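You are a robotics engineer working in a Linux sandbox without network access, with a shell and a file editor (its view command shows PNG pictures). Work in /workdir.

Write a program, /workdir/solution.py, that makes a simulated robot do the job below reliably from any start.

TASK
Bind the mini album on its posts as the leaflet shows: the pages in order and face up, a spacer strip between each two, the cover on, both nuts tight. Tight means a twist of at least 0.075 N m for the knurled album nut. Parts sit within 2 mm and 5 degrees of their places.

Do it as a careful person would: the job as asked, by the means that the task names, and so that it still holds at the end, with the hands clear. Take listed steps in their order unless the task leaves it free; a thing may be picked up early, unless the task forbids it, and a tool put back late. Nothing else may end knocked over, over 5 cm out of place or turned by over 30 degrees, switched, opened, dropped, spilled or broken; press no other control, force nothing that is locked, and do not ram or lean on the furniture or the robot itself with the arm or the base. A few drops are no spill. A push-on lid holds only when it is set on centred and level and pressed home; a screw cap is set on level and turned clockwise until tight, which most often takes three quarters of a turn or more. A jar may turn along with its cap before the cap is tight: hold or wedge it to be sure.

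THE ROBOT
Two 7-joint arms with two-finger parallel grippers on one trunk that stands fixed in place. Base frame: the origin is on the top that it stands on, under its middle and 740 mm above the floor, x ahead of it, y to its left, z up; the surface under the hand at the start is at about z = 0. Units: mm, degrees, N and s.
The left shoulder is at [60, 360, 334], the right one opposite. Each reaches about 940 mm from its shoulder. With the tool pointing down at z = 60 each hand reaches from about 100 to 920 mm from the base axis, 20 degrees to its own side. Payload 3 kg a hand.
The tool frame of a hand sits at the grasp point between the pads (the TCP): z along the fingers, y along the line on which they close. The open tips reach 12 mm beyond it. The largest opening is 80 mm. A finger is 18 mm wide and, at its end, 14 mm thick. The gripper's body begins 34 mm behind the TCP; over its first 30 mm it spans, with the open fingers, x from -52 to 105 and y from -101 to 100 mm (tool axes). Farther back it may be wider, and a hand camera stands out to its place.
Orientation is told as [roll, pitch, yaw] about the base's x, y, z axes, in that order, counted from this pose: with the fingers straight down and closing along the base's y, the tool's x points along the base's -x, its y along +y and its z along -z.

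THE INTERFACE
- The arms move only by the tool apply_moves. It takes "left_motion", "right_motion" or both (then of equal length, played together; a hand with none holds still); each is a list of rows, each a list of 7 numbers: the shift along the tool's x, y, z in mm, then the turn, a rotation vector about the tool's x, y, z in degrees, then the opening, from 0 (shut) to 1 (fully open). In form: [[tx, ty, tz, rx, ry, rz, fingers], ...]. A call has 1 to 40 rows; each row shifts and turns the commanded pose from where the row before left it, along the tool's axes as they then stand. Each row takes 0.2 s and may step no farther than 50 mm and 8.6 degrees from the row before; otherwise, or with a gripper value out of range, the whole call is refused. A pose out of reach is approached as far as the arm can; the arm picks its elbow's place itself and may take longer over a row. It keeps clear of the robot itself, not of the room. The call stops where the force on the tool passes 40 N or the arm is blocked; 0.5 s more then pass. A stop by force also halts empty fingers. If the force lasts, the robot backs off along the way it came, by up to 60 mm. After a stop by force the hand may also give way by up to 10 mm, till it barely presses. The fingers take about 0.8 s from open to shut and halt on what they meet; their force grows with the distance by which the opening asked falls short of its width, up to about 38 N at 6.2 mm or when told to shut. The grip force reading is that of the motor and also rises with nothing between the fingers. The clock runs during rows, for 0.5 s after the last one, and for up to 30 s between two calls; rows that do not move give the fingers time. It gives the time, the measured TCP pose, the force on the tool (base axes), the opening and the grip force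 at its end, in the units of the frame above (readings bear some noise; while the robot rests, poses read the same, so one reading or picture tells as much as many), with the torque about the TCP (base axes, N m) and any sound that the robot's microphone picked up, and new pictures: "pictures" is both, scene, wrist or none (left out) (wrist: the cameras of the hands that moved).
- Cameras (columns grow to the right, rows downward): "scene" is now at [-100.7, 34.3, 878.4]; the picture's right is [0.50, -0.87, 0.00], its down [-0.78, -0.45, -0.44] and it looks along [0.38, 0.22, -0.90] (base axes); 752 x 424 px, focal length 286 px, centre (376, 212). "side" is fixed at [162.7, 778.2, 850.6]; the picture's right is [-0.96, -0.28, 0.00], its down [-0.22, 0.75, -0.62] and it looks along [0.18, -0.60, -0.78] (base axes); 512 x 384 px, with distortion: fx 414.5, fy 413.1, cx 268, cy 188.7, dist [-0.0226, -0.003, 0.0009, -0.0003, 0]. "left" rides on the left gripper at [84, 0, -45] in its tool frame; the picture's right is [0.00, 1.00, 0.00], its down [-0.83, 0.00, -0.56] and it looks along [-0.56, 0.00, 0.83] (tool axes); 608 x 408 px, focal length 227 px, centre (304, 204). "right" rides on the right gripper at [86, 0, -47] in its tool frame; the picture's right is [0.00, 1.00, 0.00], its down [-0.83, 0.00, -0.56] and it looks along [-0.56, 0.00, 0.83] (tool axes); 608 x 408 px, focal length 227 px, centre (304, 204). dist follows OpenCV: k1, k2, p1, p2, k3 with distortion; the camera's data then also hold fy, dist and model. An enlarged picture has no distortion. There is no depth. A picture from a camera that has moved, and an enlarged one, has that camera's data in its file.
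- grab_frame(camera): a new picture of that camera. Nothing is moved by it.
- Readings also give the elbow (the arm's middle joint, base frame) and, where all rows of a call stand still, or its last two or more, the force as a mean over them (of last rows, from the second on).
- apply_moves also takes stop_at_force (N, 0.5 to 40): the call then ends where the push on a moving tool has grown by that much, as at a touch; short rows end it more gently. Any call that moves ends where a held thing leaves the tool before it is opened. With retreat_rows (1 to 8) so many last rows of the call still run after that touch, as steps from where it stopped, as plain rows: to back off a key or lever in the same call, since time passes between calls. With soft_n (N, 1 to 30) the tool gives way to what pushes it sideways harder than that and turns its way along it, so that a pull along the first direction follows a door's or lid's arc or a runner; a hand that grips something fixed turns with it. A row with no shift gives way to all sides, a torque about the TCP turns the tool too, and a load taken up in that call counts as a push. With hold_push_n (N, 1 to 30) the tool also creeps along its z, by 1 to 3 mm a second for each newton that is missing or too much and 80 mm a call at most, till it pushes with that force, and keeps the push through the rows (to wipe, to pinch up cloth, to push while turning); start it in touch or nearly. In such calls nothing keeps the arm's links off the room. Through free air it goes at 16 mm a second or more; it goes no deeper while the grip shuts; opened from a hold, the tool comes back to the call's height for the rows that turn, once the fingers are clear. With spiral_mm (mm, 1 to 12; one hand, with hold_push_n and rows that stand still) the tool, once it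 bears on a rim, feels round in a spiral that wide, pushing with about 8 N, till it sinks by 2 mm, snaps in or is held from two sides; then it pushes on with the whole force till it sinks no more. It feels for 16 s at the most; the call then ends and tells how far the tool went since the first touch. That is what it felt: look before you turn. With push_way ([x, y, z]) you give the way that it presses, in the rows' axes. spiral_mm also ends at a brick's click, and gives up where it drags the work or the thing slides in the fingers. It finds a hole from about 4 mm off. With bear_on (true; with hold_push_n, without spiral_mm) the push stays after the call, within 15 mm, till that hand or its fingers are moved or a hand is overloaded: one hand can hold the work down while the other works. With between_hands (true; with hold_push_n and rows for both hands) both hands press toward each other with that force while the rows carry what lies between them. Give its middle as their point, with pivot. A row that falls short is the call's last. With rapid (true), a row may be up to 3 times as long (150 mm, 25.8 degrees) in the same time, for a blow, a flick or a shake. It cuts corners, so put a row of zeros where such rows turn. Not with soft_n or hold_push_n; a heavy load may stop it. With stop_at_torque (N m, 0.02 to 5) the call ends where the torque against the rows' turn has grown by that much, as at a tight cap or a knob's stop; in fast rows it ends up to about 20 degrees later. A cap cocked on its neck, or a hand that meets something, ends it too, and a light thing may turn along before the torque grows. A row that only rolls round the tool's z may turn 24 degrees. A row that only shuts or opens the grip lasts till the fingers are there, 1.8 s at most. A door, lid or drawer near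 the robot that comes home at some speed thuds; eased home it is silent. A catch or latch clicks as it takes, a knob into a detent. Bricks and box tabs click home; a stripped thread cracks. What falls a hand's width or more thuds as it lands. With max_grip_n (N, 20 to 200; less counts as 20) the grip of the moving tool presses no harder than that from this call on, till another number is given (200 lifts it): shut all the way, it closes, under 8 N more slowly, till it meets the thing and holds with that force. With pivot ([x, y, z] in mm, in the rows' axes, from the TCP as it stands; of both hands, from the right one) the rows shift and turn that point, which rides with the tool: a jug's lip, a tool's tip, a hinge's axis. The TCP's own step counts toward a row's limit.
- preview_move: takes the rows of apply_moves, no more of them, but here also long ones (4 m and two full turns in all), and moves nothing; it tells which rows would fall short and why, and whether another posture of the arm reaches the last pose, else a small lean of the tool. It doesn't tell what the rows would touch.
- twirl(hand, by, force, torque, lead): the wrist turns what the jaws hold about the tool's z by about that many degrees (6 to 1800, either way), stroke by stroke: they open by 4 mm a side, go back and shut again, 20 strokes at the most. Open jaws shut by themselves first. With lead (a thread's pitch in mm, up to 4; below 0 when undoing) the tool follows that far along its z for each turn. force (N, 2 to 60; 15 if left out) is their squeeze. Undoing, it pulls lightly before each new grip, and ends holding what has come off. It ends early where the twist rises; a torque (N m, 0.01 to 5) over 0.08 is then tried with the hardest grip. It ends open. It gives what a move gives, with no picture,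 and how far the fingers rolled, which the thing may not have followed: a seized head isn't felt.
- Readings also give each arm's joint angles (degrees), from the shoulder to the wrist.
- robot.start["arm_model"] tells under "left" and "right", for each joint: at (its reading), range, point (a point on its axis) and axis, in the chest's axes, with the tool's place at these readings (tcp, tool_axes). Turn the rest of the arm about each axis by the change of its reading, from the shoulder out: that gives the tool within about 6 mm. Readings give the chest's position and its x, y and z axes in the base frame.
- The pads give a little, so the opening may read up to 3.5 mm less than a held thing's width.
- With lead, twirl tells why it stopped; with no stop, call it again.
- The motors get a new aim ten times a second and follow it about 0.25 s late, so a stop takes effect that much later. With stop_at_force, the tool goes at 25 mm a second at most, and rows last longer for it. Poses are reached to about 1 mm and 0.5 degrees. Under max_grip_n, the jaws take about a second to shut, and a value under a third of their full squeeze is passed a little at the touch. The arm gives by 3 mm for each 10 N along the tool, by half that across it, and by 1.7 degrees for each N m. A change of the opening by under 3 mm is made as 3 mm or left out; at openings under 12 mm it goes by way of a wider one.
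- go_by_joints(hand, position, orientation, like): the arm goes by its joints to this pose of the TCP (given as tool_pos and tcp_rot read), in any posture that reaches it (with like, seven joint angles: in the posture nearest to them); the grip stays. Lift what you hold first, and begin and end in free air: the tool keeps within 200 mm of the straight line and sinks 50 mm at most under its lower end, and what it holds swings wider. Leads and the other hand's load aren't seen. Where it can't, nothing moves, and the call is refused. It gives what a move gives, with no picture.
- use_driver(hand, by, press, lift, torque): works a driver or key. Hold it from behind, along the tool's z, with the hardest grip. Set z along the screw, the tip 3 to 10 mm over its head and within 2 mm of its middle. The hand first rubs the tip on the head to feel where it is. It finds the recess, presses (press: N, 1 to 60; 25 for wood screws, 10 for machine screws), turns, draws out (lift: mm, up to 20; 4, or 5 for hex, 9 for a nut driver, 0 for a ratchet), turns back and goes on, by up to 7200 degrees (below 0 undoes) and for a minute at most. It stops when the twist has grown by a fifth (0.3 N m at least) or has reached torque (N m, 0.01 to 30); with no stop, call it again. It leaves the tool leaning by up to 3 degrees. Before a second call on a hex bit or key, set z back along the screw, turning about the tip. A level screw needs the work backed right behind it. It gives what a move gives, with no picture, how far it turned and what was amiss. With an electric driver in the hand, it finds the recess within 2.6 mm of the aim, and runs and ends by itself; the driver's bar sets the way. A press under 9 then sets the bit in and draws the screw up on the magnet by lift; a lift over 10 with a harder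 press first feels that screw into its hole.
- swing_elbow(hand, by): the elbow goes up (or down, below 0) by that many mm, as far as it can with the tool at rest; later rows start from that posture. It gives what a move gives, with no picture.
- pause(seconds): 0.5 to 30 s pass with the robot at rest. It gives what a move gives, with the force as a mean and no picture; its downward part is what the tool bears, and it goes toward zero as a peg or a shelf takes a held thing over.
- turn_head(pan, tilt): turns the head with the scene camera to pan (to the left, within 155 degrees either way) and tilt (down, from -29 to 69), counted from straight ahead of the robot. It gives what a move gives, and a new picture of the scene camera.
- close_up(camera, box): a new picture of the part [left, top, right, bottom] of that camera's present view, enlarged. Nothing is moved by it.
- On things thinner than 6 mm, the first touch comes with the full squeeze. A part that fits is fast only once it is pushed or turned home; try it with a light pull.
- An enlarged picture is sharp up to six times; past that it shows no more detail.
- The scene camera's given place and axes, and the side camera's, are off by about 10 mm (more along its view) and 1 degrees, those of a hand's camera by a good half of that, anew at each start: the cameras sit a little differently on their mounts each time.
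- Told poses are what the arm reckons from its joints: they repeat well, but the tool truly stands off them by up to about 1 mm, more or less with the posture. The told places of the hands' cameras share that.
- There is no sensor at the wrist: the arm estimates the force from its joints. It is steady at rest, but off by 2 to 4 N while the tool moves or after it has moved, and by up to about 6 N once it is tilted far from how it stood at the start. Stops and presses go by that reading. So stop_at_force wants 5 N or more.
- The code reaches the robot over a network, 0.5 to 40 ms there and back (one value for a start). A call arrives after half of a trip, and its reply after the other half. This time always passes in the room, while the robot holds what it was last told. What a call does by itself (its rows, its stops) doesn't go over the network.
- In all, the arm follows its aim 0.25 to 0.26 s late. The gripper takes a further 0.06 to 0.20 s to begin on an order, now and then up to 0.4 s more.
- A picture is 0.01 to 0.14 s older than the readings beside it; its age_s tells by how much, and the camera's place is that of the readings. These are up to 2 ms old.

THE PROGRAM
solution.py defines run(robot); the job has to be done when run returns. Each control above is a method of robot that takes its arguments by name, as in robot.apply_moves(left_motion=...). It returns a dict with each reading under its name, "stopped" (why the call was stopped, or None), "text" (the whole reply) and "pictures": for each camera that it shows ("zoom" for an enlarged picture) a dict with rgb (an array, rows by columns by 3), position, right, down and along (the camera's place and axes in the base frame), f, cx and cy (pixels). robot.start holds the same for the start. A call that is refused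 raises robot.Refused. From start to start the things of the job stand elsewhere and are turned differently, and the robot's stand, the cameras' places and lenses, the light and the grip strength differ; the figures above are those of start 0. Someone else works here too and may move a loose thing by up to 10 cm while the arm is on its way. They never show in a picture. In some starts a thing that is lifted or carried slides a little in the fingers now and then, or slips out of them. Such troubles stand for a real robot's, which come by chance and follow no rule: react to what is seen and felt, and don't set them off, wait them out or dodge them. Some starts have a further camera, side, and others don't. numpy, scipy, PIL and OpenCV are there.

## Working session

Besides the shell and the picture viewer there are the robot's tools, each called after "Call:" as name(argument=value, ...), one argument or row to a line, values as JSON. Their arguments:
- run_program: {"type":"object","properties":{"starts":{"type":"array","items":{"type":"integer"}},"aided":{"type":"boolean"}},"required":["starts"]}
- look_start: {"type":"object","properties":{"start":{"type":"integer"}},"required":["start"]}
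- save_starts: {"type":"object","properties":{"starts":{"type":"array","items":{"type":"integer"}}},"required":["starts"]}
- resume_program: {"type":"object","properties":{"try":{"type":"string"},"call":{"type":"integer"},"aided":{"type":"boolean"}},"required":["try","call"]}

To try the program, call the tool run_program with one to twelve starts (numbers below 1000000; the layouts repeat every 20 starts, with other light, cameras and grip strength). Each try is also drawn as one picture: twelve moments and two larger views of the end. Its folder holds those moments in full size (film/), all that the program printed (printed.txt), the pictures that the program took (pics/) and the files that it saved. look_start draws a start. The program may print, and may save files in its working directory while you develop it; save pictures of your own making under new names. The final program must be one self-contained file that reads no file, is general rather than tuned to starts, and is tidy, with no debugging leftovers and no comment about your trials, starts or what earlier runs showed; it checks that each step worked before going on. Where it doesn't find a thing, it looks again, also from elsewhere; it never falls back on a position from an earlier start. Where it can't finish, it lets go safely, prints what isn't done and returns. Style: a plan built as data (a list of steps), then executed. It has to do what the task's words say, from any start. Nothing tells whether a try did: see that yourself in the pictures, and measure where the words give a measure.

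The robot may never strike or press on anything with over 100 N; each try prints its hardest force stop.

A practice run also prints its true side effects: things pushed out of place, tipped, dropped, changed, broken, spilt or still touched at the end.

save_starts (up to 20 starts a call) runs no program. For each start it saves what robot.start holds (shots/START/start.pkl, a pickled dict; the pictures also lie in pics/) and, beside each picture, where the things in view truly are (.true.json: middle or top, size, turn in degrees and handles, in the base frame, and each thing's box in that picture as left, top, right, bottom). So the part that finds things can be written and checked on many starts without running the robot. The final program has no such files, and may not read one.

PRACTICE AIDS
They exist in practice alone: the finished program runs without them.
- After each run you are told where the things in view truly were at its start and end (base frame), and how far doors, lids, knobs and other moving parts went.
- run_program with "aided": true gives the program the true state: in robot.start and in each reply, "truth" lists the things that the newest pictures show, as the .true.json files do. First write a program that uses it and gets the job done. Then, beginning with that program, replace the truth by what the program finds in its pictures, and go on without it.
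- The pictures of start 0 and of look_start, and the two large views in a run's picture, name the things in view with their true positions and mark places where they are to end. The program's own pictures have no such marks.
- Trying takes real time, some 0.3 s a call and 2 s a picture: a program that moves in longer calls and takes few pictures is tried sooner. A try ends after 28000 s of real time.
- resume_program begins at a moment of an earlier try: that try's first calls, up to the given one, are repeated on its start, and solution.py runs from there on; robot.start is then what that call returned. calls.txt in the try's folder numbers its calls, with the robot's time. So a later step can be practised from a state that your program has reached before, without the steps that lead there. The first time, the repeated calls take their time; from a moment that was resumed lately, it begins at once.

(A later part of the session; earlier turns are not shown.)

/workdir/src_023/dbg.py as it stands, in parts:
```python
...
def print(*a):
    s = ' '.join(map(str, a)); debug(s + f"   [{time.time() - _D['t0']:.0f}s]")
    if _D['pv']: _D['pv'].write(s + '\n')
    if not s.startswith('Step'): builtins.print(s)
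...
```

```bash
cd /workdir && cat > solution.py <<'EOF'
def run(robot):
    print(robot.start["text"])
EOF
awk '{d=$2-p; p=$2; printf "%s %s %s %.1f\n",$1,$2,$4,d}' runs/029_start15206/calls.txt | sed -n 1,785p | awk '($3=="apply_moves" && $4>4.5) || $3=="swing_elbow"' | tr '\n' ';'; echo; grep -E 'swing|go_by' runs/030_start15206/log.txt | sed -E 's/<<lambda>[^{]*//' | cut -c1-300 | head -40
```

```text
43 57.9 apply_moves 5.7;67 103.7 swing_elbow 1.4;75 119.1 apply_moves 4.6;89 138.9 apply_moves 6.5;90 140.0 swing_elbow 1.1;183 241.9 apply_moves 7.6;194 254.3 apply_moves 5.1;195 255.6 swing_elbow 1.3;265 327.4 apply_moves 4.9;276 344.8 apply_moves 4.7;277 347.0 swing_elbow 2.2;384 452.3 apply_moves 4.6;395 464.5 apply_moves 4.7;396 465.7 swing_elbow 1.2;553 619.8 apply_moves 7.7;564 632.1 apply_moves 5.0;565 633.5 swing_elbow 1.4;599 670.0 apply_moves 6.3;665 724.6 apply_moves 4.9;666 726.1 swing_elbow 1.5;
3 4.4 go_by_joints left go_by_joints<park<withdraw_hands<run<run<<module><_run_code {'hand': 'left', 'position': [330.0, 620.0, 300.0], 'orientation': [0, 0, 45.00000000000001]} pos [329.8, 619.9, 299.6] rot [0.1, 0.0, 45.1] F [0.6, 0.5, 1.2] J [-43.6, -28.5, -0.3, 152.2, -0.3, 56.3, 1.5] E [2.8, 30
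52 80.8 go_by_joints right go_by_joints<park<make_room<calibrate<run<run<<module> {'hand': 'right', 'position': [330.0, -620.0, 300.0], 'orientation': [0, 0, -45.00000000000001]} pos [329.7, -619.9, 299.7] rot [-0.1, 0.0, -44.8] F [1.6, 1.0, -0.5] J [-43.9, -28.6, 0.0, 152.2, -0.1, 56.4, 0.9] E [2.7
67 102.1 swing_elbow left raise_elbow<get_ready<park<make_room<travel<calibrate<run {'hand': 'left', 'by': 200} pos [409.7, -108.9, 280.8] rot [-0.1, 0.0, -45.0] F [-0.1, 0.3, -0.7] J [83.2, 10.7, -31.3, 114.5, 6.7, 56.4, 3.6] E [117.9, 238.0, 630.9] STOP None
68 106.3 go_by_joints left go_by_joints<park<make_room<travel<calibrate<run<run {'hand': 'left', 'position': [330.0, 620.0, 300.0], 'orientation': [0, 0, 45.00000000000001]} pos [329.8, 620.0, 299.4] rot [-0.1, -0.3, 45.1] F [0.8, -0.3, 0.4] J [-43.5, -28.7, -0.5, 152.4, -0.2, 56.1, 1.3] E [2.1, 305
75 118.0 go_by_joints left go_by_joints<park<make_room<travel<calibrate<run<run {'hand': 'left', 'position': [330.0, 620.0, 300.0], 'orientation': [0, 0, 45.00000000000001]} pos [330.1, 620.2, 300.2] rot [-0.1, -0.1, 44.9] F [-1.1, 0.3, 1.2] J [-43.7, -28.6, -0.3, 152.2, -0.1, 56.2, 1.0] E [3.1, 305
89 135.7 swing_elbow left raise_elbow<get_ready<park<make_room<travel<calibrate<run {'hand': 'left', 'by': 200} pos [408.0, -111.0, 279.3] rot [0.0, 0.2, -45.1] F [-1.3, 0.5, -1.4] J [-72.0, -17.2, 121.9, 113.9, 17.1, 58.2, -3.3] E [85.1, 210.1, 622.9] STOP None
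90 140.0 go_by_joints left go_by_joints<get_ready<park<make_room<travel<calibrate<run {'hand': 'left', 'position': [410.0, -110.0, 280.0], 'orientation': [0, 0, -45.00000000000001]} pos [409.6, -110.0, 280.0] rot [0.0, 0.3, -44.9] F [-0.4, 1.2, 0.7] J [55.0, 9.5, -1.7, 114.3, 0.4, 56.5, 8.2] E [139.
91 143.5 go_by_joints left go_by_joints<park<make_room<travel<calibrate<run<run {'hand': 'left', 'position': [330.0, 620.0, 300.0], 'orientation': [0, 0, 45.00000000000001]} pos [329.2, 620.2, 300.3] rot [-0.3, -0.1, 45.0] F [1.6, 0.5, -0.7] J [-43.4, -28.7, -0.7, 152.3, -0.1, 56.3, 1.0] E [1.0, 306
102 159.8 go_by_joints left go_by_joints<park<make_room<travel<album_views<find_album<run {'hand': 'left', 'position': [330.0, 620.0, 300.0], 'orientation': [0, 0, 45.00000000000001]} pos [329.2, 619.8, 299.8] rot [0.0, 0.0, 45.0] F [1.2, 1.4, -1.1] J [-43.5, -28.7, -0.5, 152.3, -0.3, 56.3, 1.3] E [
103 163.4 go_by_joints right go_by_joints<get_ready<make_room<travel<album_views<find_album<run {'hand': 'right', 'position': [410.0, 110.0, 280.0], 'orientation': [0, 0, 45.00000000000001]} pos [409.4, 110.3, 280.1] rot [0.0, 0.0, 45.3] F [0.6, -0.1, -0.6] J [53.6, 9.4, -0.2, 114.4, 0.0, 56.1, 8.1]
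168 218.1 go_by_joints right go_by_joints<park<make_room<reachable_goal<choose<approach<pick_up {'hand': 'right', 'position': [330.0, -620.0, 300.0], 'orientation': [0, 0, -45.00000000000001]} pos [329.1, -620.0, 299.8] rot [0.3, 0.0, -45.2] F [1.9, 0.5, -1.0] J [-44.0, -28.7, -0.1, 152.3, 0.2, 56.4
196 250.6 swing_elbow left raise_elbow<get_ready<park<make_room<reachable_goal<choose<approach {'hand': 'left', 'by': 200} pos [410.4, -108.9, 280.7] rot [0.1, -0.1, -45.0] F [0.6, 0.6, -1.2] J [95.4, 12.7, -44.3, 114.4, 10.5, 56.9, 1.0] E [104.8, 227.9, 629.2] STOP None
197 255.2 go_by_joints left go_by_joints<park<make_room<reachable_goal<choose<approach<pick_up {'hand': 'left', 'position': [330.0, 620.0, 300.0], 'orientation': [0, 0, 45.00000000000001]} pos [329.4, 619.9, 299.6] rot [0.1, 0.1, 45.0] F [0.2, 0.2, -0.8] J [-43.7, -28.5, -0.2, 152.2, -0.2, 56.4, 1.2
198 258.7 go_by_joints right go_by_joints<get_ready<make_room<reachable_goal<choose<approach<pick_up {'hand': 'right', 'position': [410.0, 110.0, 280.0], 'orientation': [0, 0, 45.00000000000001]} pos [409.6, 110.1, 279.6] rot [0.0, -0.1, 44.8] F [2.0, -1.5, -0.9] J [51.8, 9.4, 1.6, 114.5, -0.3, 56.0
248 299.3 go_by_joints right go_by_joints<park<make_room<reachable_goal<choose<approach<pick_up {'hand': 'right', 'position': [330.0, -620.0, 300.0], 'orientation': [0, 0, -45.00000000000001]} pos [330.1, -619.9, 299.7] rot [0.0, -0.1, -45.1] F [0.9, 0.9, -0.6] J [-44.1, -28.6, 0.2, 152.3, 0.1, 56.2
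263 310.2 swing_elbow left raise_elbow<get_ready<park<make_room<reachable_goal<choose<approach {'hand': 'left', 'by': 200} pos [207.0, 458.4, 176.4] rot [0.0, 30.0, 90.0] F [-0.2, 1.9, 0.8] J [-105.1, -72.0, 65.2, 173.6, 58.8, 104.4, -9.1] E [208.1, 100.1, 465.0] STOP None
264 315.4 go_by_joints left go_by_joints<get_ready<park<make_room<reachable_goal<choose<approach {'hand': 'left', 'position': [410.0, -110.0, 280.0], 'orientation': [0, 0, -45.00000000000001]} pos [409.8, -110.6, 280.2] rot [-0.1, 0.0, -44.7] F [0.7, 2.8, 0.8] J [55.2, 9.4, -1.9, 114.4, 0.4, 56.1, 8
265 318.9 go_by_joints left go_by_joints<park<make_room<reachable_goal<choose<approach<pick_up {'hand': 'left', 'position': [330.0, 620.0, 300.0], 'orientation': [0, 0, 45.00000000000001]} pos [329.5, 620.0, 299.6] rot [0.0, -0.2, 44.8] F [0.3, 1.0, 0.5] J [-43.8, -28.7, -0.2, 152.4, -0.1, 56.1, 0.9
297 350.3 swing_elbow left raise_elbow<get_ready<park<make_room<reachable_goal<choose<approach {'hand': 'left', 'by': 200} pos [410.5, -108.9, 281.0] rot [0.1, 0.0, -45.0] F [-0.7, 0.1, -0.2] J [-74.6, -15.8, 124.6, 114.0, 15.2, 57.8, -2.2] E [90.9, 216.1, 625.0] STOP None
298 354.8 go_by_joints left go_by_joints<get_ready<park<make_room<reachable_goal<choose<approach {'hand': 'left', 'position': [410.0, -110.0, 280.0], 'orientation': [0, 0, -45.00000000000001]} pos [410.4, -109.5, 280.2] rot [-0.1, 0.1, -44.8] F [0.7, 0.6, 1.2] J [53.1, 9.4, 0.2, 114.4, 0.1, 56.3, 8.
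299 358.3 go_by_joints left go_by_joints<park<make_room<reachable_goal<choose<approach<pick_up {'hand': 'left', 'position': [330.0, 620.0, 300.0], 'orientation': [0, 0, 45.00000000000001]} pos [329.4, 620.0, 300.0] rot [-0.2, 0.3, 45.0] F [0.0, -0.3, 0.8] J [-43.6, -28.5, -0.4, 152.1, 0.0, 56.7, 1.1
300 361.8 go_by_joints right go_by_joints<get_ready<make_room<reachable_goal<choose<approach<pick_up {'hand': 'right', 'position': [410.0, 110.0, 280.0], 'orientation': [0, 0, 45.00000000000001]} pos [409.7, 110.3, 280.0] rot [0.2, 0.1, 45.1] F [1.1, -0.3, -0.1] J [51.8, 9.4, 1.5, 114.4, -0.1, 56.2,
391 451.7 go_by_joints right go_by_joints<park<make_room<reachable_goal<choose<approach<pick_up {'hand': 'right', 'position': [330.0, -620.0, 300.0], 'orientation': [0, 0, -45.00000000000001]} pos [329.2, -620.1, 300.2] rot [0.3, -0.1, -44.9] F [1.6, -0.8, -0.9] J [-43.9, -28.7, -0.2, 152.3, 0.2, 56
419 481.7 swing_elbow left raise_elbow<get_ready<park<make_room<reachable_goal<choose<approach {'hand': 'left', 'by': 200} pos [411.7, -109.8, 279.7] rot [-0.1, 0.1, -45.0] F [-0.8, 1.0, -1.3] J [-82.4, -13.8, 133.0, 113.9, 12.1, 57.3, -0.1] E [101.9, 223.0, 626.9] STOP None
420 486.4 go_by_joints left go_by_joints<get_ready<park<make_room<reachable_goal<choose<approach {'hand': 'left', 'position': [410.0, -110.0, 280.0], 'orientation': [0, 0, -45.00000000000001]} pos [409.8, -110.4, 279.4] rot [-0.1, 0.1, -45.0] F [-0.7, 0.7, 0.5] J [55.2, 9.6, -1.9, 114.3, 0.6, 56.3, 
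421 489.9 go_by_joints left go_by_joints<park<make_room<reachable_goal<choose<approach<pick_up {'hand': 'left', 'position': [330.0, 620.0, 300.0], 'orientation': [0, 0, 45.00000000000001]} pos [329.3, 620.4, 299.5] rot [0.0, 0.0, 45.2] F [-0.1, -0.1, -1.1] J [-43.4, -28.6, -0.6, 152.2, -0.3, 56.3, 1
422 493.5 go_by_joints right go_by_joints<get_ready<make_room<reachable_goal<choose<approach<pick_up {'hand': 'right', 'position': [410.0, 110.0, 280.0], 'orientation': [0, 0, 45.00000000000001]} pos [409.6, 109.8, 279.4] rot [-0.2, 0.3, 44.9] F [0.6, -2.0, -1.5] J [55.7, 9.5, -2.5, 114.3, 0.3, 56.5
562 610.9 go_by_joints right go_by_joints<park<make_room<reachable_goal<choose<approach<pick_up {'hand': 'right', 'position': [330.0, -620.0, 300.0], 'orientation': [0, 0, -45.00000000000001]} pos [329.2, -619.9, 299.8] rot [0.1, 0.2, -44.9] F [1.4, 0.0, -0.4] J [-44.1, -28.5, 0.1, 152.2, 0.2, 56.5,
590 644.0 swing_elbow left raise_elbow<get_ready<park<make_room<reachable_goal<choose<approach {'hand': 'left', 'by': 200} pos [409.1, -110.2, 280.5] rot [-0.1, -0.2, -45.0] F [0.5, 0.7, -1.6] J [95.9, 12.8, -44.7, 114.5, 10.9, 56.6, 0.9] E [105.0, 227.9, 629.0] STOP None
591 648.6 go_by_joints left go_by_joints<park<make_room<reachable_goal<choose<approach<pick_up {'hand': 'left', 'position': [330.0, 620.0, 300.0], 'orientation': [0, 0, 45.00000000000001]} pos [329.5, 619.8, 300.2] rot [0.0, -0.2, 44.7] F [0.3, 0.2, -1.2] J [-43.6, -28.7, -0.3, 152.3, -0.2, 56.3, 0.
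592 652.2 go_by_joints right go_by_joints<get_ready<make_room<reachable_goal<choose<approach<pick_up {'hand': 'right', 'position': [410.0, 110.0, 280.0], 'orientation': [0, 0, 45.00000000000001]} pos [409.3, 110.6, 280.2] rot [0.0, 0.2, 44.9] F [1.4, -1.3, -1.0] J [53.8, 9.5, -0.4, 114.2, 0.1, 56.5,
645 705.7 go_by_joints right go_by_joints<park<make_room<reachable_goal<choose<approach<pick_up {'hand': 'right', 'position': [330.0, -620.0, 300.0], 'orientation': [0, 0, -45.00000000000001]} pos [329.9, -620.2, 300.0] rot [0.1, 0.1, -45.0] F [1.8, -0.4, 0.1] J [-43.8, -28.4, -0.2, 152.1, 0.0, 56.5
673 737.1 swing_elbow left raise_elbow<get_ready<park<make_room<reachable_goal<choose<approach {'hand': 'left', 'by': 200} pos [411.1, -109.8, 279.0] rot [0.2, 0.1, -45.0] F [-1.6, 0.0, -0.7] J [-95.3, -11.4, 147.0, 114.2, 7.2, 56.6, 3.3] E [116.9, 234.0, 629.9] STOP None
674 742.2 go_by_joints left go_by_joints<get_ready<park<make_room<reachable_goal<choose<approach {'hand': 'left', 'position': [410.0, -110.0, 280.0], 'orientation': [0, 0, -45.00000000000001]} pos [410.3, -110.4, 280.1] rot [0.1, 0.2, -44.8] F [-1.9, 1.4, -0.5] J [54.8, 9.6, -1.5, 114.1, 0.2, 56.4, 
675 745.7 go_by_joints left go_by_joints<park<make_room<reachable_goal<choose<approach<pick_up {'hand': 'left', 'position': [330.0, 620.0, 300.0], 'orientation': [0, 0, 45.00000000000001]} pos [329.8, 620.7, 300.0] rot [0.0, -0.1, 45.0] F [0.4, -0.4, -2.1] J [-43.7, -28.6, -0.3, 152.2, -0.2, 56.2, 1
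676 749.3 go_by_joints right go_by_joints<get_ready<make_room<reachable_goal<choose<approach<pick_up {'hand': 'right', 'position': [410.0, 110.0, 280.0], 'orientation': [0, 0, 45.00000000000001]} pos [409.7, 110.0, 280.2] rot [0.0, 0.1, 45.0] F [1.3, -2.1, -1.4] J [54.9, 9.4, -1.7, 114.4, 0.4, 56.3,
916 1471.4 go_by_joints right go_by_joints<park<clear_hands<run<run<<module><_run_code {'hand': 'right', 'position': [330.0, -620.0, 300.0], 'orientation': [0, 0, -45.00000000000001]} pos [329.8, -620.0, 299.5] rot [0.2, 0.1, -44.9] F [0.7, -0.2, -0.9] J [-44.6, -28.5, 0.6, 152.1, 0.6, 56.5, 0.5] E 
```

Call:
resume_program(
  try="029_start15206",
  call=277,
)

```text
start 15206: the program ran to its end; ended at 347 s after 0 calls; force stops 0; side effects: none; picture: runs/031_start15206/film.png
truly, at the start (base frame, mm): blue album page middle [290.0, 80.0, 18.0], turned -90.0 degrees; spacer strip middle [285.0, 565.0, 16.0], turned 0.0 degrees; pink album page middle [205.0, 460.0, 18.0], turned -90.0 degrees; spacer strip middle [285.0, -25.0, 16.0], turned 0.0 degrees; green album page middle [375.0, 460.0, 18.0], turned -90.0 degrees; spacer strip middle [285.0, 615.0, 16.0], turned 0.0 degrees; yellow album page middle [205.0, 80.0, 18.0], turned -90.0 degrees; spacer strip middle [285.0, -75.0, 16.0], turned 0.0 degrees; purple album page middle [290.0, 460.0, 16.0], turned -90.0 degrees; rose-print album cover middle [375.0, 80.0, 16.0], turned -90.0 degrees; knurled album nut middle [330.0, 310.0, 12.0], turned -90.0 degrees; knurled album nut middle [330.0, 230.0, 12.0], turned -90.0 degrees; mini album leaflet middle [564.0, 252.0, 133.0], turned -92.0 degrees; grey craft board middle [300.0, 270.0, 7.0], turned -90.0 degrees; album back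 with posts middle [230.0, 270.0, 30.0], turned -90.0 degrees
truly, at the end (base frame, mm): blue album page middle [230.0, 271.0, 15.0], turned -90.0 degrees; spacer strip middle [249.0, 271.0, 16.0], turned 90.0 degrees; pink album page middle [290.0, 81.0, 18.0], turned -89.0 degrees; spacer strip middle [285.0, -25.0, 16.0], turned 0.0 degrees; green album page middle [375.0, 460.0, 18.0], turned -90.0 degrees; spacer strip middle [285.0, 615.0, 16.0], turned 0.0 degrees; yellow album page middle [205.0, 80.0, 18.0], turned -90.0 degrees; spacer strip middle [285.0, -75.0, 16.0], turned 0.0 degrees; purple album page middle [290.0, 460.0, 16.0], turned -90.0 degrees; rose-print album cover middle [375.0, 80.0, 16.0], turned -90.0 degrees; knurled album nut middle [330.0, 310.0, 12.0], turned -90.0 degrees; knurled album nut middle [330.0, 230.0, 12.0], turned -90.0 degrees; keepsake box middle [295.0, -350.0, 24.0], turned -90.0 degrees; keepsake lid middle [540.0, -350.0, 19.0], turned -90.0 degrees; mini album leaflet middle [564.0, 252.0, 133.0], turned -92.0 degrees
time: 347.0
left_tool_pos: [409.5, -111.0, 280.2]
left_tcp_rot: [0.4, 0.1, -45.2]
left_force: [0.5, 0.8, -1.8]
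left_ft_torque: [-0.25, 0.24, -0.01]
left_gripper_width: 80.2
left_grip_force: 0.0
left_joint angles: [-103.2, -10.5, 155.7, 114.1, 4.7, 56.7, 5.1]
left_elbow: [122.8, 240.0, 630.9]
left hand out of reach, approached as far as the arm can: row 1
right_tool_pos: [330.6, -620.1, 299.9]
right_tcp_rot: [0.1, 0.2, -44.9]
right_force: [0.9, -0.3, -1.0]
right_ft_torque: [0.09, 0.06, 0.16]
right_gripper_width: 79.4
right_grip_force: 0.1
right_joint angles: [-44.1, -28.4, 0.1, 152.0, 0.2, 56.5, 0.8]
right_elbow: [4.8, -306.1, 651.0]
chest position: [-0.1, 0.0, 333.9]
chest axes: [[1.0, 0.0, 0.0], [0.0, 1.0, 0.0], [0.0, 0.0, 1.0]]
head pan, tilt: [23.1, 64.1]
```

Call:
resume_program(
  try="029_start15206",
  call=794,
)

```text
start 15206: the program ran to its end; ended at 840 s after 0 calls; force stops 1, the hardest at 40 N; side effects: album nut is still touched; picture: runs/032_start15206/film.png
truly, at the start (base frame, mm): blue album page middle [290.0, 80.0, 18.0], turned -90.0 degrees; spacer strip middle [285.0, 565.0, 16.0], turned 0.0 degrees; pink album page middle [205.0, 460.0, 18.0], turned -90.0 degrees; spacer strip middle [285.0, -25.0, 16.0], turned 0.0 degrees; green album page middle [375.0, 460.0, 18.0], turned -90.0 degrees; spacer strip middle [285.0, 615.0, 16.0], turned 0.0 degrees; yellow album page middle [205.0, 80.0, 18.0], turned -90.0 degrees; spacer strip middle [285.0, -75.0, 16.0], turned 0.0 degrees; purple album page middle [290.0, 460.0, 16.0], turned -90.0 degrees; rose-print album cover middle [375.0, 80.0, 16.0], turned -90.0 degrees; knurled album nut middle [330.0, 310.0, 12.0], turned -90.0 degrees; knurled album nut middle [330.0, 230.0, 12.0], turned -90.0 degrees; mini album leaflet middle [564.0, 252.0, 133.0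], turned -92.0 degrees; grey craft board middle [300.0, 270.0, 7.0], turned -90.0 degrees; album back with posts middle [230.0, 270.0, 30.0], turned -90.0 degrees
truly, at the end (base frame, mm): blue album page middle [231.0, 271.0, 15.0], turned -90.0 degrees; spacer strip middle [249.0, 271.0, 16.0], turned 90.0 degrees; pink album page middle [231.0, 271.0, 22.0], turned -90.0 degrees; spacer strip middle [249.0, 271.0, 23.0], turned 90.0 degrees; green album page middle [231.0, 271.0, 29.0], turned -90.0 degrees; spacer strip middle [249.0, 271.0, 37.0], turned 90.0 degrees; yellow album page middle [231.0, 271.0, 36.0], turned -90.0 degrees; spacer strip middle [249.0, 271.0, 30.0], turned 90.0 degrees; purple album page middle [231.0, 271.0, 41.0], turned -90.0 degrees; rose-print album cover middle [231.0, 271.0, 44.0], turned -90.0 degrees; knurled album nut middle [249.0, 231.0, 58.0], turned -135.0 degrees; knurled album nut middle [330.0, 230.0, 12.0], turned -90.0 degrees; album back with posts middle [230.0, 271.0, 30.0], turned -90.0 degrees; grey craft board middle [300.0, 270.0, 7.0], turned -90.0 degrees; mini album leaflet middle [564.0, 252.0, 133.0], turned -92.0 degrees
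time: 839.9
left_tool_pos: [329.9, 619.9, 299.8]
left_tcp_rot: [0.0, 0.0, 44.8]
left_force: [-1.0, 0.7, -0.4]
left_ft_torque: [-0.1, -0.15, 0.03]
left_gripper_width: 80.2
left_grip_force: 0.0
left_joint angles: [-43.3, -28.6, -0.6, 152.2, -0.3, 56.4, 1.2]
left_elbow: [1.8, 307.0, 650.9]
right_tool_pos: [249.3, 230.4, 68.0]
right_tcp_rot: [-0.1, -0.2, 89.8]
right_force: [0.4, -0.1, 0.7]
right_ft_torque: [0.18, 0.05, 0.32]
right_gripper_width: 17.9
right_grip_force: 26.7
right_joint angles: [57.8, 35.9, 14.6, 110.9, -15.1, 34.9, -7.6]
right_elbow: [175.8, -138.1, 543.0]
right joints allow a turn about the tool's z of: [150.0, -230.0]
chest position: [-0.1, 0.0, 333.9]
chest axes: [[1.0, 0.0, 0.0], [0.0, 1.0, 0.0], [0.0, 0.0, 1.0]]
head pan, tilt: [23.1, 64.1]
stops so far: 1, the hardest at 40 N
stopped in row 2 (right hand): the force on the tool changed by as much as was asked; the commanded pose now lies on the row's line, as far along as the tool got
```

```bash
cd /workdir; awk '{d=$2-p; p=$2; n=$4; sub("apply_moves","M",n); sub("preview_move","v",n); sub("close_up","c",n); sub("grab_frame","g",n); sub("pause","p",n); sub("go_by_joints","JOINTS",n); sub("swing_elbow","ELB",n); if ($1>=278 && $1<=794) { if (n=="M"||n=="JOINTS"||n=="ELB") printf "%s%s:%.1f ",(n=="M"?"":n),$1,d; else printf "%s ",n; if (n=="JOINTS") printf "\n" } }' runs/029_start15206/calls.txt; echo; sed -n 1100,1240p dev/final_027.py
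```

```text
JOINTS278:5.2 
JOINTS279:3.6 
JOINTS280:3.5 
v v v v v 286:2.1 p c v 290:1.0 p c 293:0.9 294:1.5 295:1.7 296:1.2 v 298:3.2 p c c v 303:0.7 304:0.8 305:0.9 306:1.0 307:0.9 p c c 311:3.2 312:0.7 313:1.0 314:1.5 v v 317:1.7 p c v 321:1.4 p c v v v 327:3.4 p c v 331:1.4 p c 334:0.9 335:1.5 336:1.1 337:1.1 v 339:4.5 p c c v 344:0.9 345:0.7 346:0.8 347:0.7 348:1.0 349:0.9 p c c 353:2.6 354:0.7 355:1.0 356:1.6 v v 359:1.5 p c v 363:1.3 p c v 367:2.5 JOINTS368:3.3 
v v v 372:2.3 p c v 376:1.1 p c 379:0.9 380:1.6 381:1.4 382:1.1 v 384:4.6 p c c v 389:1.0 390:1.6 391:0.7 392:1.0 393:1.8 v 395:4.7 ELB396:1.2 JOINTS397:4.6 
JOINTS398:3.6 
JOINTS399:3.5 
v v v v v 405:2.1 p c v 409:1.1 p c 412:0.8 413:1.5 414:1.7 415:1.1 v 417:3.1 p c c v 422:0.7 423:0.7 424:0.8 425:0.9 426:1.0 p c c 430:1.5 431:4.1 432:1.4 433:0.7 434:1.0 435:1.3 v v 438:1.3 p c v 442:1.7 p c v v v 448:3.4 p c v 452:0.9 p c 455:0.9 456:1.5 457:1.1 458:1.2 v 460:4.5 p c c v 465:0.8 466:0.9 467:0.8 468:0.9 469:0.7 p c c 473:2.2 474:0.7 475:0.9 476:1.5 v v 479:1.7 p c v 483:1.4 p c v v v v v 491:2.2 p c v 495:0.9 p c 498:0.9 499:0.7 500:1.5 501:1.7 502:1.1 v 504:2.9 p c c v 509:0.7 510:0.9 511:0.8 512:0.9 513:0.7 p c c 517:2.5 518:0.7 519:1.0 520:1.1 v v 523:1.3 p c v 527:1.4 p c v 531:3.3 p g v 535:2.3 JOINTS536:3.3 
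v v v 540:2.1 p c v 544:0.9 p c 547:0.8 548:0.8 549:1.5 550:1.1 551:1.2 v 553:7.7 p c c v 558:1.0 559:1.7 560:0.8 561:0.9 562:1.5 v 564:5.0 ELB565:1.4 JOINTS566:4.5 
JOINTS567:3.5 
v v v 571:2.1 p c v 575:1.4 p c 578:0.9 579:1.5 580:1.1 581:1.2 v v v v 586:2.9 p c c v 591:0.8 592:0.9 593:0.7 594:1.0 595:0.9 p c c 599:6.3 600:4.1 601:1.1 602:4.2 603:1.0 604:0.7 605:1.0 606:1.4 v v 609:1.5 p c v 613:1.4 p c v v v 619:2.3 JOINTS620:3.3 
v v v v v v v v v v v v v v v v v v v v v 642:3.0 p c v 646:1.0 p c 649:0.8 650:1.6 651:1.4 652:1.2 v 654:4.5 p c c v 659:0.9 660:1.7 661:0.8 662:0.9 663:1.5 v 665:4.9 ELB666:1.5 JOINTS667:4.9 
JOINTS668:3.5 
JOINTS669:3.6 
v v v v v 675:2.1 p c v 679:0.9 p c 682:0.8 683:1.6 684:1.4 685:1.1 v 687:3.1 p c c v 692:0.8 693:0.9 694:0.7 695:1.0 696:0.9 p c c 700:2.1 701:0.8 702:0.9 703:1.5 v v 706:1.4 p c v 710:1.5 p c v v v v v 718:2.2 p c v 722:0.9 p c 725:1.0 726:1.5 727:1.7 728:1.1 v 730:3.8 p c c v 735:0.8 736:0.7 737:0.9 738:0.8 739:0.7 740:0.9 p c c 744:1.6 745:4.1 746:1.3 747:0.7 748:1.0 749:1.1 v v 752:1.5 p c v 756:1.4 p c v v v 762:2.1 p c v 766:0.9 p c 769:0.7 770:0.8 771:0.8 772:0.7 773:0.8 774:0.9 775:1.5 776:1.1 777:1.2 v v 780:3.7 p c 783:2.8 784:0.8 p c 787:2.4 788:0.7 789:0.7 790:0.8 791:0.7 792:0.7 793:0.8 794:1.1 

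    # ---- picking up and putting down

    def grips(self, name, pose, direct, view):
        """Named poses of the hand in the part's frame, the most convenient first."""
        if direct and tilt(pose) > 12:
            return []
        (width, _, thickness), pose = size_of(name), as_gripped(name, pose)
        album = self.album_top()
        if name == "nut":
            options = [(abs(yaw - 90) / 90, yaw, tool_frame((0, 0, NUT_GRIP), (0, 0, yaw - heading(pose))))
                       for yaw in (90, 135, 45, 0, 180, -45, -90, -135)]
            options = [(cost, label, grip) for cost, label, grip in options
                       if not sight_blocked(raised(pose @ grip, 20), placed(pose, (0, 0, -3)), album)]
        else:
            depth, leans = (1.5, (0,)) if direct else (3.0, (0, 15, 30, -10, 42))
            offsets = (0, -9, 9, -43, 43) if name == "spacer" else (0, -15, 15, -28, 28)
            if not direct:
                offsets += (-25, 25, -54, 54) if name == "spacer" and self.over_album(name, pose) else (-50, 50)
            options = [(abs(offset) / 30 + abs(lean) / 12 + abs(wrapped(heading(pose) + yaw - 45)) / 400,
                        (lean, offset, yaw), tool_frame((0, offset, TIP - thickness - depth), (0, lean, yaw)))
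                       for lean, offset, yaw in product(leans, offsets, (90, -90))]
        options = [(cost + short, label, grip) for cost, label, grip in options
                   if (short := fingers_meet(pose @ grip, width + 14, album)) < 6]
        if view is not None:
            grey = board_grey(view, self.board)
            beside = np.linspace(width / 2 + 3, width / 2 + 21, 8)
            prints = grid(np.linspace(-10, 10, 9), np.r_[-beside, beside], TIP - 2)

            def crowding(grip):
                points = placed(pose @ grip, prints)
                return stands_out(*tones(view.colours(points), grey))[view.shows(points)].sum() / prints[..., 0].size
            options = [(cost + 8 * crowding(grip), label, grip) for cost, label, grip in options]
        return [option[1:] for option in sorted(options, key=lambda option: option[0])]

    def free_rests(self, name):
        taken = [pose for poses in self.known.values() for pose in poses]
        room = 50 if name == "nut" else 60
        return [rest for rest in self.rests[name] if not any(near(rest, pose, room) for pose in taken)]

    def choose(self, name, pose, target, verdicts, view):
        """An arm and a grip with which the part gets to its target, or else to a free rest.

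        What is found out about each grip is kept in verdicts.
        """
        rests = sorted(self.free_rests(name), key=lambda rest: np.linalg.norm(rest[:2, 3] - (350, 0)))[:2]
        for arm, direct in ((self.right, True), (self.left, False), (self.right, False)):
            for label, grip in self.grips(name, pose, direct, view):
                key, load = (arm.side, direct, label), Load(name, np.linalg.inv(grip))
                if key not in verdicts:
                    yaws = (0, 180, -20, 160) if name == "spacer" else (0, -25, 25, 180)
                    goals = target(load) if direct else [rest @ frame((0, 0, size_of(name)[2]), (0, 0, yaw)) @ grip
                                                         for rest in rests for yaw in yaws]
                    goal = self.reachable_goal(arm, as_gripped(name, pose) @ grip, load, goals)
                    verdicts[key] = None if goal is None else Pick(key, arm, grip, None if direct else goal @ load.pose)
                if verdicts[key]:
                    return verdicts[key]
        return None

    def reachable_goal(self, arm, hand, load, goals):
        """The first of the goals to which the arm can carry what it grips at that pose."""
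        above, goals = raised(hand, LOOK_RISE), [goal for goal in goals if arm.might_reach(goal)]
        if not (goals and arm.might_reach(hand) and arm.might_reach(above)):
            return None
        self.make_room(arm)
        way = self.route(arm, above, after=[hand])
        return next((goal for goal in goals if way and self.route(arm, goal, before=[*way, hand], load=load)), None)

    def fetch(self, name, target):
        """Ends with the part in the right hand, held so that it can go to its target."""
        for _ in range(4):
            pick = self.pick_up(name, target)
            if pick.rest is None:
                return
            self.put_down(pick.arm, pick.rest)
        raise Mishap("no good grip was found")

    def approach(self, name, target):
        """Brings a hand over the part. Gives the grip chosen, the part's pose and the picture of it."""
        pose, verdicts = self.where(name), dict.fromkeys(self.bad_grips)
        pick = self.choose(name, pose, target, verdicts, None)
        for number in range(6):
            if pick is None:
                self.forget(name, pose)
                self.bad_grips.clear()
                if self.over_album(name, pose, margin=55):
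                    self.pull_away(name, pose)
                raise Mishap(f"no grip fits the {name} where it lies")
            arm, before, hand = pick.arm, pick, as_gripped(name, pose) @ pick.grip
            arm.opening = FULL_OPENING
            if not self.travel(arm, raised(hand, LOOK_RISE)):
                self.bad_grips.add(pick.key)
                raise Mishap("the way to it was blocked")
            seen, view = self.look_at(arm, name, pose)
            stayed, pose = near(seen, pose, 20, 15), seen
            if not stayed:
                verdicts = {}
            elif not arm.preview([raised(as_gripped(name, pose) @ pick.grip, rise) for rise in (45, 20, 0)])[0]:
                verdicts[pick.key] = None
            elif number:
                return pick, pose, view
            pick = self.choose(name, pose, target, verdicts, view)
            if pick is before and near(arm.pose, raised(hand, LOOK_RISE), 10):
                return pick, pose, view
        raise Mishap(f"no hand got over the {name}")

    def pull_away(self, name, pose):
        """Draws a part a little away from the album, with the shut fingertips pressed on it."""
        x, y, _ = within(self.album, pose[:3, 3])
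        at_end = abs(y) - HALF_LENGTH > max(0, abs(x + PAGE.hole_x) - PAGE.half_width)
        bearing = heading(self.album) + (np.copysign(90, y) if at_end else 90 - np.copysign(90, x))
        away = frame(rpy=(0, 0, bearing))[:3, 0]
        for arm, turn in product((self.right, self.left), (180, 0, 90, -90)):
            hand = tool_frame(pose[:3, 3] + 3 * away + (0, 0, TIP), (0, 0, bearing + turn))
            end = frame(PULL * away) @ hand
            way = [raised(hand, 45), hand, raised(end, self.floor + TIP + 3 - end[2, 3]), raised(end, 120)]
            if (turn % 180 and fingers_meet(hand, 0, self.album_top()) > 5) or not arm.might_reach(hand):
                continue
            self.make_room(arm)
            arm.opening = 0
            if not (self.route(arm, way[0], after=way[1:]) and self.travel(arm, way[0])):
                continue
            for _ in range(3):
                if arm.lower(arm.pose[2, 3] - TIP - self.floor + 2, 6) < hand[2, 3] - TIP - self.floor + 12:
                    break
                arm.follow([raised(arm.pose, 3), frame(4 * away) @ raised(arm.pose, 3)])
            arm.follow([frame(PULL * away) @ arm.pose], 2, hold_push_n=5)
            return self.look_for_fallen(arm, name, frame(PULL * away) @ pose)

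    def look_at(self, arm, name, pose):
        """Finds the part again from close by. Gives its pose and the picture."""
        view = arm.look(placed(pose, extent(name)), margin=12)
        seen = self.sight(view, name, pose, (pose[2, 3] - self.floor,))
        if seen is None:
            view = arm.look()
            seen = self.sight(view, name, pose, self.heights(name))
        self.forget(name, pose)
        if seen is None:
            raise Mishap(f"the {name} is not where it was")
        seen = turned_toward(seen, pose) if name == "spacer" else seen
        self.forget(name, seen)
```

Call:
resume_program(
  try="029_start15206",
  call=599,
)

```text
start 15206: the program ran to its end; ended at 670 s after 0 calls; force stops 1, the hardest at 40 N; side effects: album spacer is still touched; picture: runs/033_start15206/film.png
truly, at the start (base frame, mm): blue album page middle [290.0, 80.0, 18.0], turned -90.0 degrees; spacer strip middle [285.0, 565.0, 16.0], turned 0.0 degrees; pink album page middle [205.0, 460.0, 18.0], turned -90.0 degrees; spacer strip middle [285.0, -25.0, 16.0], turned 0.0 degrees; green album page middle [375.0, 460.0, 18.0], turned -90.0 degrees; spacer strip middle [285.0, 615.0, 16.0], turned 0.0 degrees; yellow album page middle [205.0, 80.0, 18.0], turned -90.0 degrees; spacer strip middle [285.0, -75.0, 16.0], turned 0.0 degrees; purple album page middle [290.0, 460.0, 16.0], turned -90.0 degrees; rose-print album cover middle [375.0, 80.0, 16.0], turned -90.0 degrees; knurled album nut middle [330.0, 310.0, 12.0], turned -90.0 degrees; knurled album nut middle [330.0, 230.0, 12.0], turned -90.0 degrees; mini album leaflet middle [564.0, 252.0, 133.0], turned -92.0 degrees; grey craft board middle [300.0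, 270.0, 7.0], turned -90.0 degrees; album back with posts middle [230.0, 270.0, 30.0], turned -90.0 degrees
truly, at the end (base frame, mm): blue album page middle [231.0, 271.0, 15.0], turned -90.0 degrees; spacer strip middle [249.0, 271.0, 16.0], turned 90.0 degrees; pink album page middle [231.0, 271.0, 22.0], turned -90.0 degrees; spacer strip middle [249.0, 271.0, 23.0], turned 90.0 degrees; green album page middle [231.0, 271.0, 29.0], turned -90.0 degrees; spacer strip middle [250.0, 271.0, 46.0], turned 90.0 degrees; yellow album page middle [231.0, 271.0, 36.0], turned -90.0 degrees; spacer strip middle [249.0, 271.0, 30.0], turned 90.0 degrees; purple album page middle [290.0, 460.0, 16.0], turned -90.0 degrees; rose-print album cover middle [375.0, 80.0, 16.0], turned -90.0 degrees; knurled album nut middle [330.0, 310.0, 12.0], turned -90.0 degrees; knurled album nut middle [330.0, 230.0, 12.0], turned -90.0 degrees; album back with posts middle [230.0, 271.0, 30.0], turned -90.0 degrees; grey craft board middle [300.0, 270.0, 7.0], turned -90.0 degrees; mini album leaflet middle [564.0, 252.0, 133.0], turned -92.0 degrees
time: 670.0
left_tool_pos: [330.1, 620.5, 299.8]
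left_tcp_rot: [-0.2, 0.0, 45.0]
left_force: [-0.3, 0.4, -1.3]
left_ft_torque: [-0.02, -0.01, -0.1]
left_gripper_width: 80.2
left_grip_force: 0.0
left_joint angles: [-43.5, -28.4, -0.6, 152.1, -0.1, 56.4, 1.1]
left_elbow: [2.8, 307.0, 650.9]
right_tool_pos: [249.7, 272.2, 55.0]
right_tcp_rot: [0.1, 0.1, 90.1]
right_force: [0.8, -1.5, 0.6]
right_ft_torque: [0.15, -0.02, 0.3]
right_gripper_width: 16.0
right_grip_force: 26.7
right_joint angles: [63.2, 42.4, 10.8, 100.3, -11.7, 38.6, -9.6]
right_elbow: [168.8, -109.1, 513.0]
right joints allow a turn about the tool's z of: [60.0, -220.0]
chest position: [-0.1, 0.0, 333.9]
chest axes: [[1.0, 0.0, 0.0], [0.0, 1.0, 0.0], [0.0, 0.0, 1.0]]
head pan, tilt: [23.1, 64.1]
stops so far: 1, the hardest at 40 N
stopped in row 4 (right hand): the force on the tool changed by as much as was asked; the commanded pose now lies on the row's line, as far along as the tool got
```

Call:
resume_program(
  try="029_start15206",
  call=595,
)

```text
start 15206: the program ran to its end; ended at 663 s after 0 calls; force stops 1, the hardest at 40 N; side effects: album spacer is still touched; picture: runs/034_start15206/film.png
truly, at the start (base frame, mm): blue album page middle [290.0, 80.0, 18.0], turned -90.0 degrees; spacer strip middle [285.0, 565.0, 16.0], turned 0.0 degrees; pink album page middle [205.0, 460.0, 18.0], turned -90.0 degrees; spacer strip middle [285.0, -25.0, 16.0], turned 0.0 degrees; green album page middle [375.0, 460.0, 18.0], turned -90.0 degrees; spacer strip middle [285.0, 615.0, 16.0], turned 0.0 degrees; yellow album page middle [205.0, 80.0, 18.0], turned -90.0 degrees; spacer strip middle [285.0, -75.0, 16.0], turned 0.0 degrees; purple album page middle [290.0, 460.0, 16.0], turned -90.0 degrees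; rose-print album cover middle [375.0, 80.0, 16.0], turned -90.0 degrees; knurled album nut middle [330.0, 310.0, 12.0], turned -90.0 degrees; knurled album nut middle [330.0, 230.0, 12.0], turned -90.0 degrees; mini album leaflet middle [564.0, 252.0, 133.0], turned -92.0 degrees; grey craft board middle [300.0, 270.0, 7.0], turned -90.0 degrees; album back with posts middle [230.0, 270.0, 30.0], turned -90.0 degrees
truly, at the end (base frame, mm): blue album page middle [231.0, 271.0, 15.0], turned -90.0 degrees; spacer strip middle [249.0, 271.0, 16.0], turned 90.0 degrees; pink album page middle [231.0, 271.0, 22.0], turned -90.0 degrees; spacer strip middle [249.0, 271.0, 23.0], turned 90.0 degrees; green album page middle [231.0, 271.0, 29.0], turned -90.0 degrees; spacer strip middle [250.0, 271.0, 51.0], turned 90.0 degrees; yellow album page middle [231.0, 271.0, 36.0], turned -90.0 degrees; spacer strip middle [249.0, 271.0, 30.0], turned 90.0 degrees; purple album page middle [290.0, 460.0, 16.0], turned -90.0 degrees; rose-print album cover middle [375.0, 80.0, 16.0], turned -90.0 degrees; knurled album nut middle [330.0, 310.0, 12.0], turned -90.0 degrees; knurled album nut middle [330.0, 230.0, 12.0], turned -90.0 degrees; album back with posts middle [230.0, 271.0, 30.0], turned -90.0 degrees; grey craft board middle [300.0, 270.0, 7.0], turned -90.0 degrees; mini album leaflet middle [564.0, 252.0, 133.0], turned -92.0 degrees
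time: 662.6
left_tool_pos: [330.1, 620.5, 299.8]
left_tcp_rot: [-0.2, 0.0, 45.0]
left_force: [-0.2, 0.5, -1.4]
left_ft_torque: [-0.03, 0.0, -0.1]
left_gripper_width: 80.2
left_grip_force: 0.0
left_joint angles: [-43.5, -28.4, -0.6, 152.1, -0.1, 56.4, 1.1]
left_elbow: [2.8, 307.0, 650.9]
right_tool_pos: [249.7, 272.0, 59.3]
right_tcp_rot: [0.1, 0.1, 90.1]
right_force: [1.3, -0.6, 0.3]
right_ft_torque: [0.09, 0.03, 0.3]
right_gripper_width: 16.0
right_grip_force: 26.7
right_joint angles: [63.2, 41.9, 10.9, 100.5, -11.5, 38.9, -9.7]
right_elbow: [167.8, -111.1, 515.0]
right joints allow a turn about the tool's z of: [50.0, -220.0]
chest position: [-0.1, 0.0, 333.9]
chest axes: [[1.0, 0.0, 0.0], [0.0, 1.0, 0.0], [0.0, 0.0, 1.0]]
head pan, tilt: [23.1, 64.1]
stops so far: 1, the hardest at 40 N
```

Call:
resume_program(
  try="029_start15206",
  call=399,
)

```text
start 15206: the program ran to its end; ended at 477 s after 0 calls; force stops 1, the hardest at 40 N; side effects: none; picture: runs/035_start15206/film.png
truly, at the start (base frame, mm): blue album page middle [290.0, 80.0, 18.0], turned -90.0 degrees; spacer strip middle [285.0, 565.0, 16.0], turned 0.0 degrees; pink album page middle [205.0, 460.0, 18.0], turned -90.0 degrees; spacer strip middle [285.0, -25.0, 16.0], turned 0.0 degrees; green album page middle [375.0, 460.0, 18.0], turned -90.0 degrees; spacer strip middle [285.0, 615.0, 16.0], turned 0.0 degrees; yellow album page middle [205.0, 80.0, 18.0], turned -90.0 degrees; spacer strip middle [285.0, -75.0, 16.0], turned 0.0 degrees; purple album page middle [290.0, 460.0, 16.0], turned -90.0 degrees; rose-print album cover middle [375.0, 80.0, 16.0], turned -90.0 degrees; knurled album nut middle [330.0, 310.0, 12.0], turned -90.0 degrees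; knurled album nut middle [330.0, 230.0, 12.0], turned -90.0 degrees; mini album leaflet middle [564.0, 252.0, 133.0], turned -92.0 degrees; grey craft board middle [300.0, 270.0, 7.0], turned -90.0 degrees; album back with posts middle [230.0, 270.0, 30.0], turned -90.0 degrees
truly, at the end (base frame, mm): blue album page middle [230.0, 271.0, 15.0], turned -90.0 degrees; spacer strip middle [248.0, 271.0, 16.0], turned 90.0 degrees; pink album page middle [230.0, 270.0, 22.0], turned -90.0 degrees; spacer strip middle [249.0, 270.0, 23.0], turned 90.0 degrees; green album page middle [289.0, 82.0, 18.0], turned -89.0 degrees; spacer strip middle [285.0, 615.0, 16.0], turned 0.0 degrees; yellow album page middle [205.0, 80.0, 18.0], turned -90.0 degrees; spacer strip middle [285.0, -75.0, 16.0], turned 0.0 degrees; purple album page middle [290.0, 460.0, 16.0], turned -90.0 degrees; rose-print album cover middle [375.0, 80.0, 16.0], turned -90.0 degrees; knurled album nut middle [330.0, 310.0, 12.0], turned -90.0 degrees; knurled album nut middle [330.0, 230.0, 12.0], turned -90.0 degrees; mini album leaflet middle [564.0, 252.0, 133.0], turned -92.0 degrees; grey craft board middle [300.0, 270.0, 7.0], turned -90.0 degrees; album back with posts middle [230.0, 271.0, 30.0], turned -90.0 degrees
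time: 477.4
left_tool_pos: [330.1, 619.8, 299.7]
left_tcp_rot: [0.1, -0.1, 44.8]
left_force: [0.5, 0.1, 0.3]
left_ft_torque: [0.0, 0.06, -0.06]
left_gripper_width: 80.2
left_grip_force: 0.0
left_joint angles: [-43.6, -28.6, -0.2, 152.3, -0.2, 56.2, 1.1]
left_elbow: [2.8, 306.0, 650.9]
right_tool_pos: [409.9, 110.3, 280.3]
right_tcp_rot: [0.0, 0.2, 44.7]
right_force: [2.1, -2.1, -0.7]
right_ft_torque: [0.34, 0.11, 0.15]
right_gripper_width: 79.4
right_grip_force: 0.1
right_joint angles: [55.2, 9.5, -2.0, 114.2, 0.5, 56.5, 8.4]
right_elbow: [137.8, -252.1, 632.0]
chest position: [-0.1, 0.0, 333.9]
chest axes: [[1.0, 0.0001, 0.0], [-0.0001, 1.0, 0.0], [0.0, 0.0, 1.0]]
head pan, tilt: [23.1, 64.1]
stops so far: 1, the hardest at 40 N
```

Call:
resume_program(
  try="029_start15206",
  call=278,
)

```text
start 15206: the program ran to its end; ended at 352 s after 0 calls; force stops 0; side effects: none; picture: runs/036_start15206/film.png
truly, at the start (base frame, mm): blue album page middle [290.0, 80.0, 18.0], turned -90.0 degrees; spacer strip middle [285.0, 565.0, 16.0], turned 0.0 degrees; pink album page middle [205.0, 460.0, 18.0], turned -90.0 degrees; spacer strip middle [285.0, -25.0, 16.0], turned 0.0 degrees; green album page middle [375.0, 460.0, 18.0], turned -90.0 degrees; spacer strip middle [285.0, 615.0, 16.0], turned 0.0 degrees; yellow album page middle [205.0, 80.0, 18.0], turned -90.0 degrees; spacer strip middle [285.0, -75.0, 16.0], turned 0.0 degrees; purple album page middle [290.0, 460.0, 16.0], turned -90.0 degrees; rose-print album cover middle [375.0, 80.0, 16.0], turned -90.0 degrees; knurled album nut middle [330.0, 310.0, 12.0], turned -90.0 degrees; knurled album nut middle [330.0, 230.0, 12.0], turned -90.0 degrees; mini album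 leaflet middle [564.0, 252.0, 133.0], turned -92.0 degrees; grey craft board middle [300.0, 270.0, 7.0], turned -90.0 degrees; album back with posts middle [230.0, 270.0, 30.0], turned -90.0 degrees
truly, at the end (base frame, mm): blue album page middle [230.0, 271.0, 15.0], turned -90.0 degrees; spacer strip middle [249.0, 271.0, 16.0], turned 90.0 degrees; pink album page middle [290.0, 81.0, 18.0], turned -89.0 degrees; spacer strip middle [285.0, -25.0, 16.0], turned 0.0 degrees; green album page middle [375.0, 460.0, 18.0], turned -90.0 degrees; yellow album page middle [205.0, 80.0, 18.0], turned -90.0 degrees; spacer strip middle [285.0, -75.0, 16.0], turned 0.0 degrees; purple album page middle [290.0, 460.0, 16.0], turned -90.0 degrees; rose-print album cover middle [375.0, 80.0, 16.0], turned -90.0 degrees; keepsake box middle [295.0, -350.0, 24.0], turned -90.0 degrees; keepsake lid middle [540.0, -350.0, 19.0], turned -90.0 degrees; mini album leaflet middle [564.0, 252.0, 133.0], turned -92.0 degrees
time: 352.2
left_tool_pos: [410.0, -110.2, 279.6]
left_tcp_rot: [-0.1, -0.1, -44.9]
left_force: [-0.6, 0.5, 0.0]
left_ft_torque: [-0.21, 0.06, -0.1]
left_gripper_width: 80.2
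left_grip_force: 0.0
left_joint angles: [55.4, 9.4, -2.2, 114.5, 0.5, 56.0, 8.1]
left_elbow: [137.8, 252.0, 631.9]
right_tool_pos: [330.5, -620.1, 299.8]
right_tcp_rot: [0.1, 0.2, -44.9]
right_force: [0.7, -0.1, -1.1]
right_ft_torque: [0.07, 0.02, 0.15]
right_gripper_width: 79.4
right_grip_force: 0.1
right_joint angles: [-44.1, -28.3, 0.1, 152.0, 0.2, 56.5, 0.8]
right_elbow: [4.8, -306.1, 651.0]
chest position: [-0.1, 0.0, 333.9]
chest axes: [[1.0, 0.0, 0.0], [0.0, 1.0, 0.0], [0.0, 0.0, 1.0]]
head pan, tilt: [23.1, 64.1]
```

Call:
resume_program(
  try="029_start15206",
  call=356,
)

```text
start 15206: the program ran to its end; ended at 425 s after 0 calls; force stops 0; side effects: none; picture: runs/037_start15206/film.png
truly, at the start (base frame, mm): blue album page middle [290.0, 80.0, 18.0], turned -90.0 degrees; spacer strip middle [285.0, 565.0, 16.0], turned 0.0 degrees; pink album page middle [205.0, 460.0, 18.0], turned -90.0 degrees; spacer strip middle [285.0, -25.0, 16.0], turned 0.0 degrees; green album page middle [375.0, 460.0, 18.0], turned -90.0 degrees; spacer strip middle [285.0, 615.0, 16.0], turned 0.0 degrees; yellow album page middle [205.0, 80.0, 18.0], turned -90.0 degrees; spacer strip middle [285.0, -75.0, 16.0], turned 0.0 degrees; purple album page middle [290.0, 460.0, 16.0], turned -90.0 degrees; rose-print album cover middle [375.0, 80.0, 16.0], turned -90.0 degrees; knurled album nut middle [330.0, 310.0, 12.0], turned -90.0 degrees; knurled album nut middle [330.0, 230.0, 12.0], turned -90.0 degrees; mini album leaflet middle [564.0, 252.0, 133.0], turned -92.0 degrees; grey craft board middle [300.0, 270.0, 7.0], turned -90.0 degrees; album back with posts middle [230.0, 270.0, 30.0], turned -90.0 degrees
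truly, at the end (base frame, mm): blue album page middle [230.0, 271.0, 15.0], turned -90.0 degrees; spacer strip middle [248.0, 271.0, 16.0], turned 90.0 degrees; pink album page middle [230.0, 270.0, 22.0], turned -90.0 degrees; spacer strip middle [249.0, 270.0, 23.0], turned 90.0 degrees; green album page middle [375.0, 460.0, 18.0], turned -90.0 degrees; spacer strip middle [285.0, 615.0, 16.0], turned 0.0 degrees; yellow album page middle [205.0, 80.0, 18.0], turned -90.0 degrees; spacer strip middle [285.0, -75.0, 16.0], turned 0.0 degrees; purple album page middle [290.0, 460.0, 16.0], turned -90.0 degrees; rose-print album cover middle [375.0, 80.0, 16.0], turned -90.0 degrees; knurled album nut middle [330.0, 310.0, 12.0], turned -90.0 degrees; knurled album nut middle [330.0, 230.0, 12.0], turned -90.0 degrees; album back with posts middle [230.0, 271.0, 30.0], turned -90.0 degrees; grey craft board middle [300.0, 270.0, 7.0], turned -90.0 degrees; mini album leaflet middle [564.0, 252.0, 133.0], turned -92.0 degrees
time: 424.6
left_tool_pos: [329.7, 619.9, 300.2]
left_tcp_rot: [0.1, 0.2, 44.9]
left_force: [-0.3, 0.0, 0.0]
left_ft_torque: [0.0, -0.02, -0.07]
left_gripper_width: 80.2
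left_grip_force: 0.0
left_joint angles: [-43.8, -28.5, -0.1, 152.0, -0.2, 56.7, 1.2]
left_elbow: [2.8, 306.0, 650.9]
right_tool_pos: [249.0, 271.8, 85.8]
right_tcp_rot: [0.0, -0.2, 90.1]
right_force: [1.7, -0.6, -1.5]
right_ft_torque: [0.16, 0.1, 0.08]
right_gripper_width: 27.0
right_grip_force: 0.1
right_joint angles: [56.9, 39.7, 18.0, 101.3, -17.2, 41.5, -6.2]
right_elbow: [181.8, -126.1, 527.0]
right joints allow a turn about the tool's z of: [10.0, -220.0]
chest position: [-0.1, 0.0, 333.9]
chest axes: [[1.0, 0.0, 0.0], [0.0, 1.0, 0.0], [0.0, 0.0, 1.0]]
head pan, tilt: [23.1, 64.1]
```

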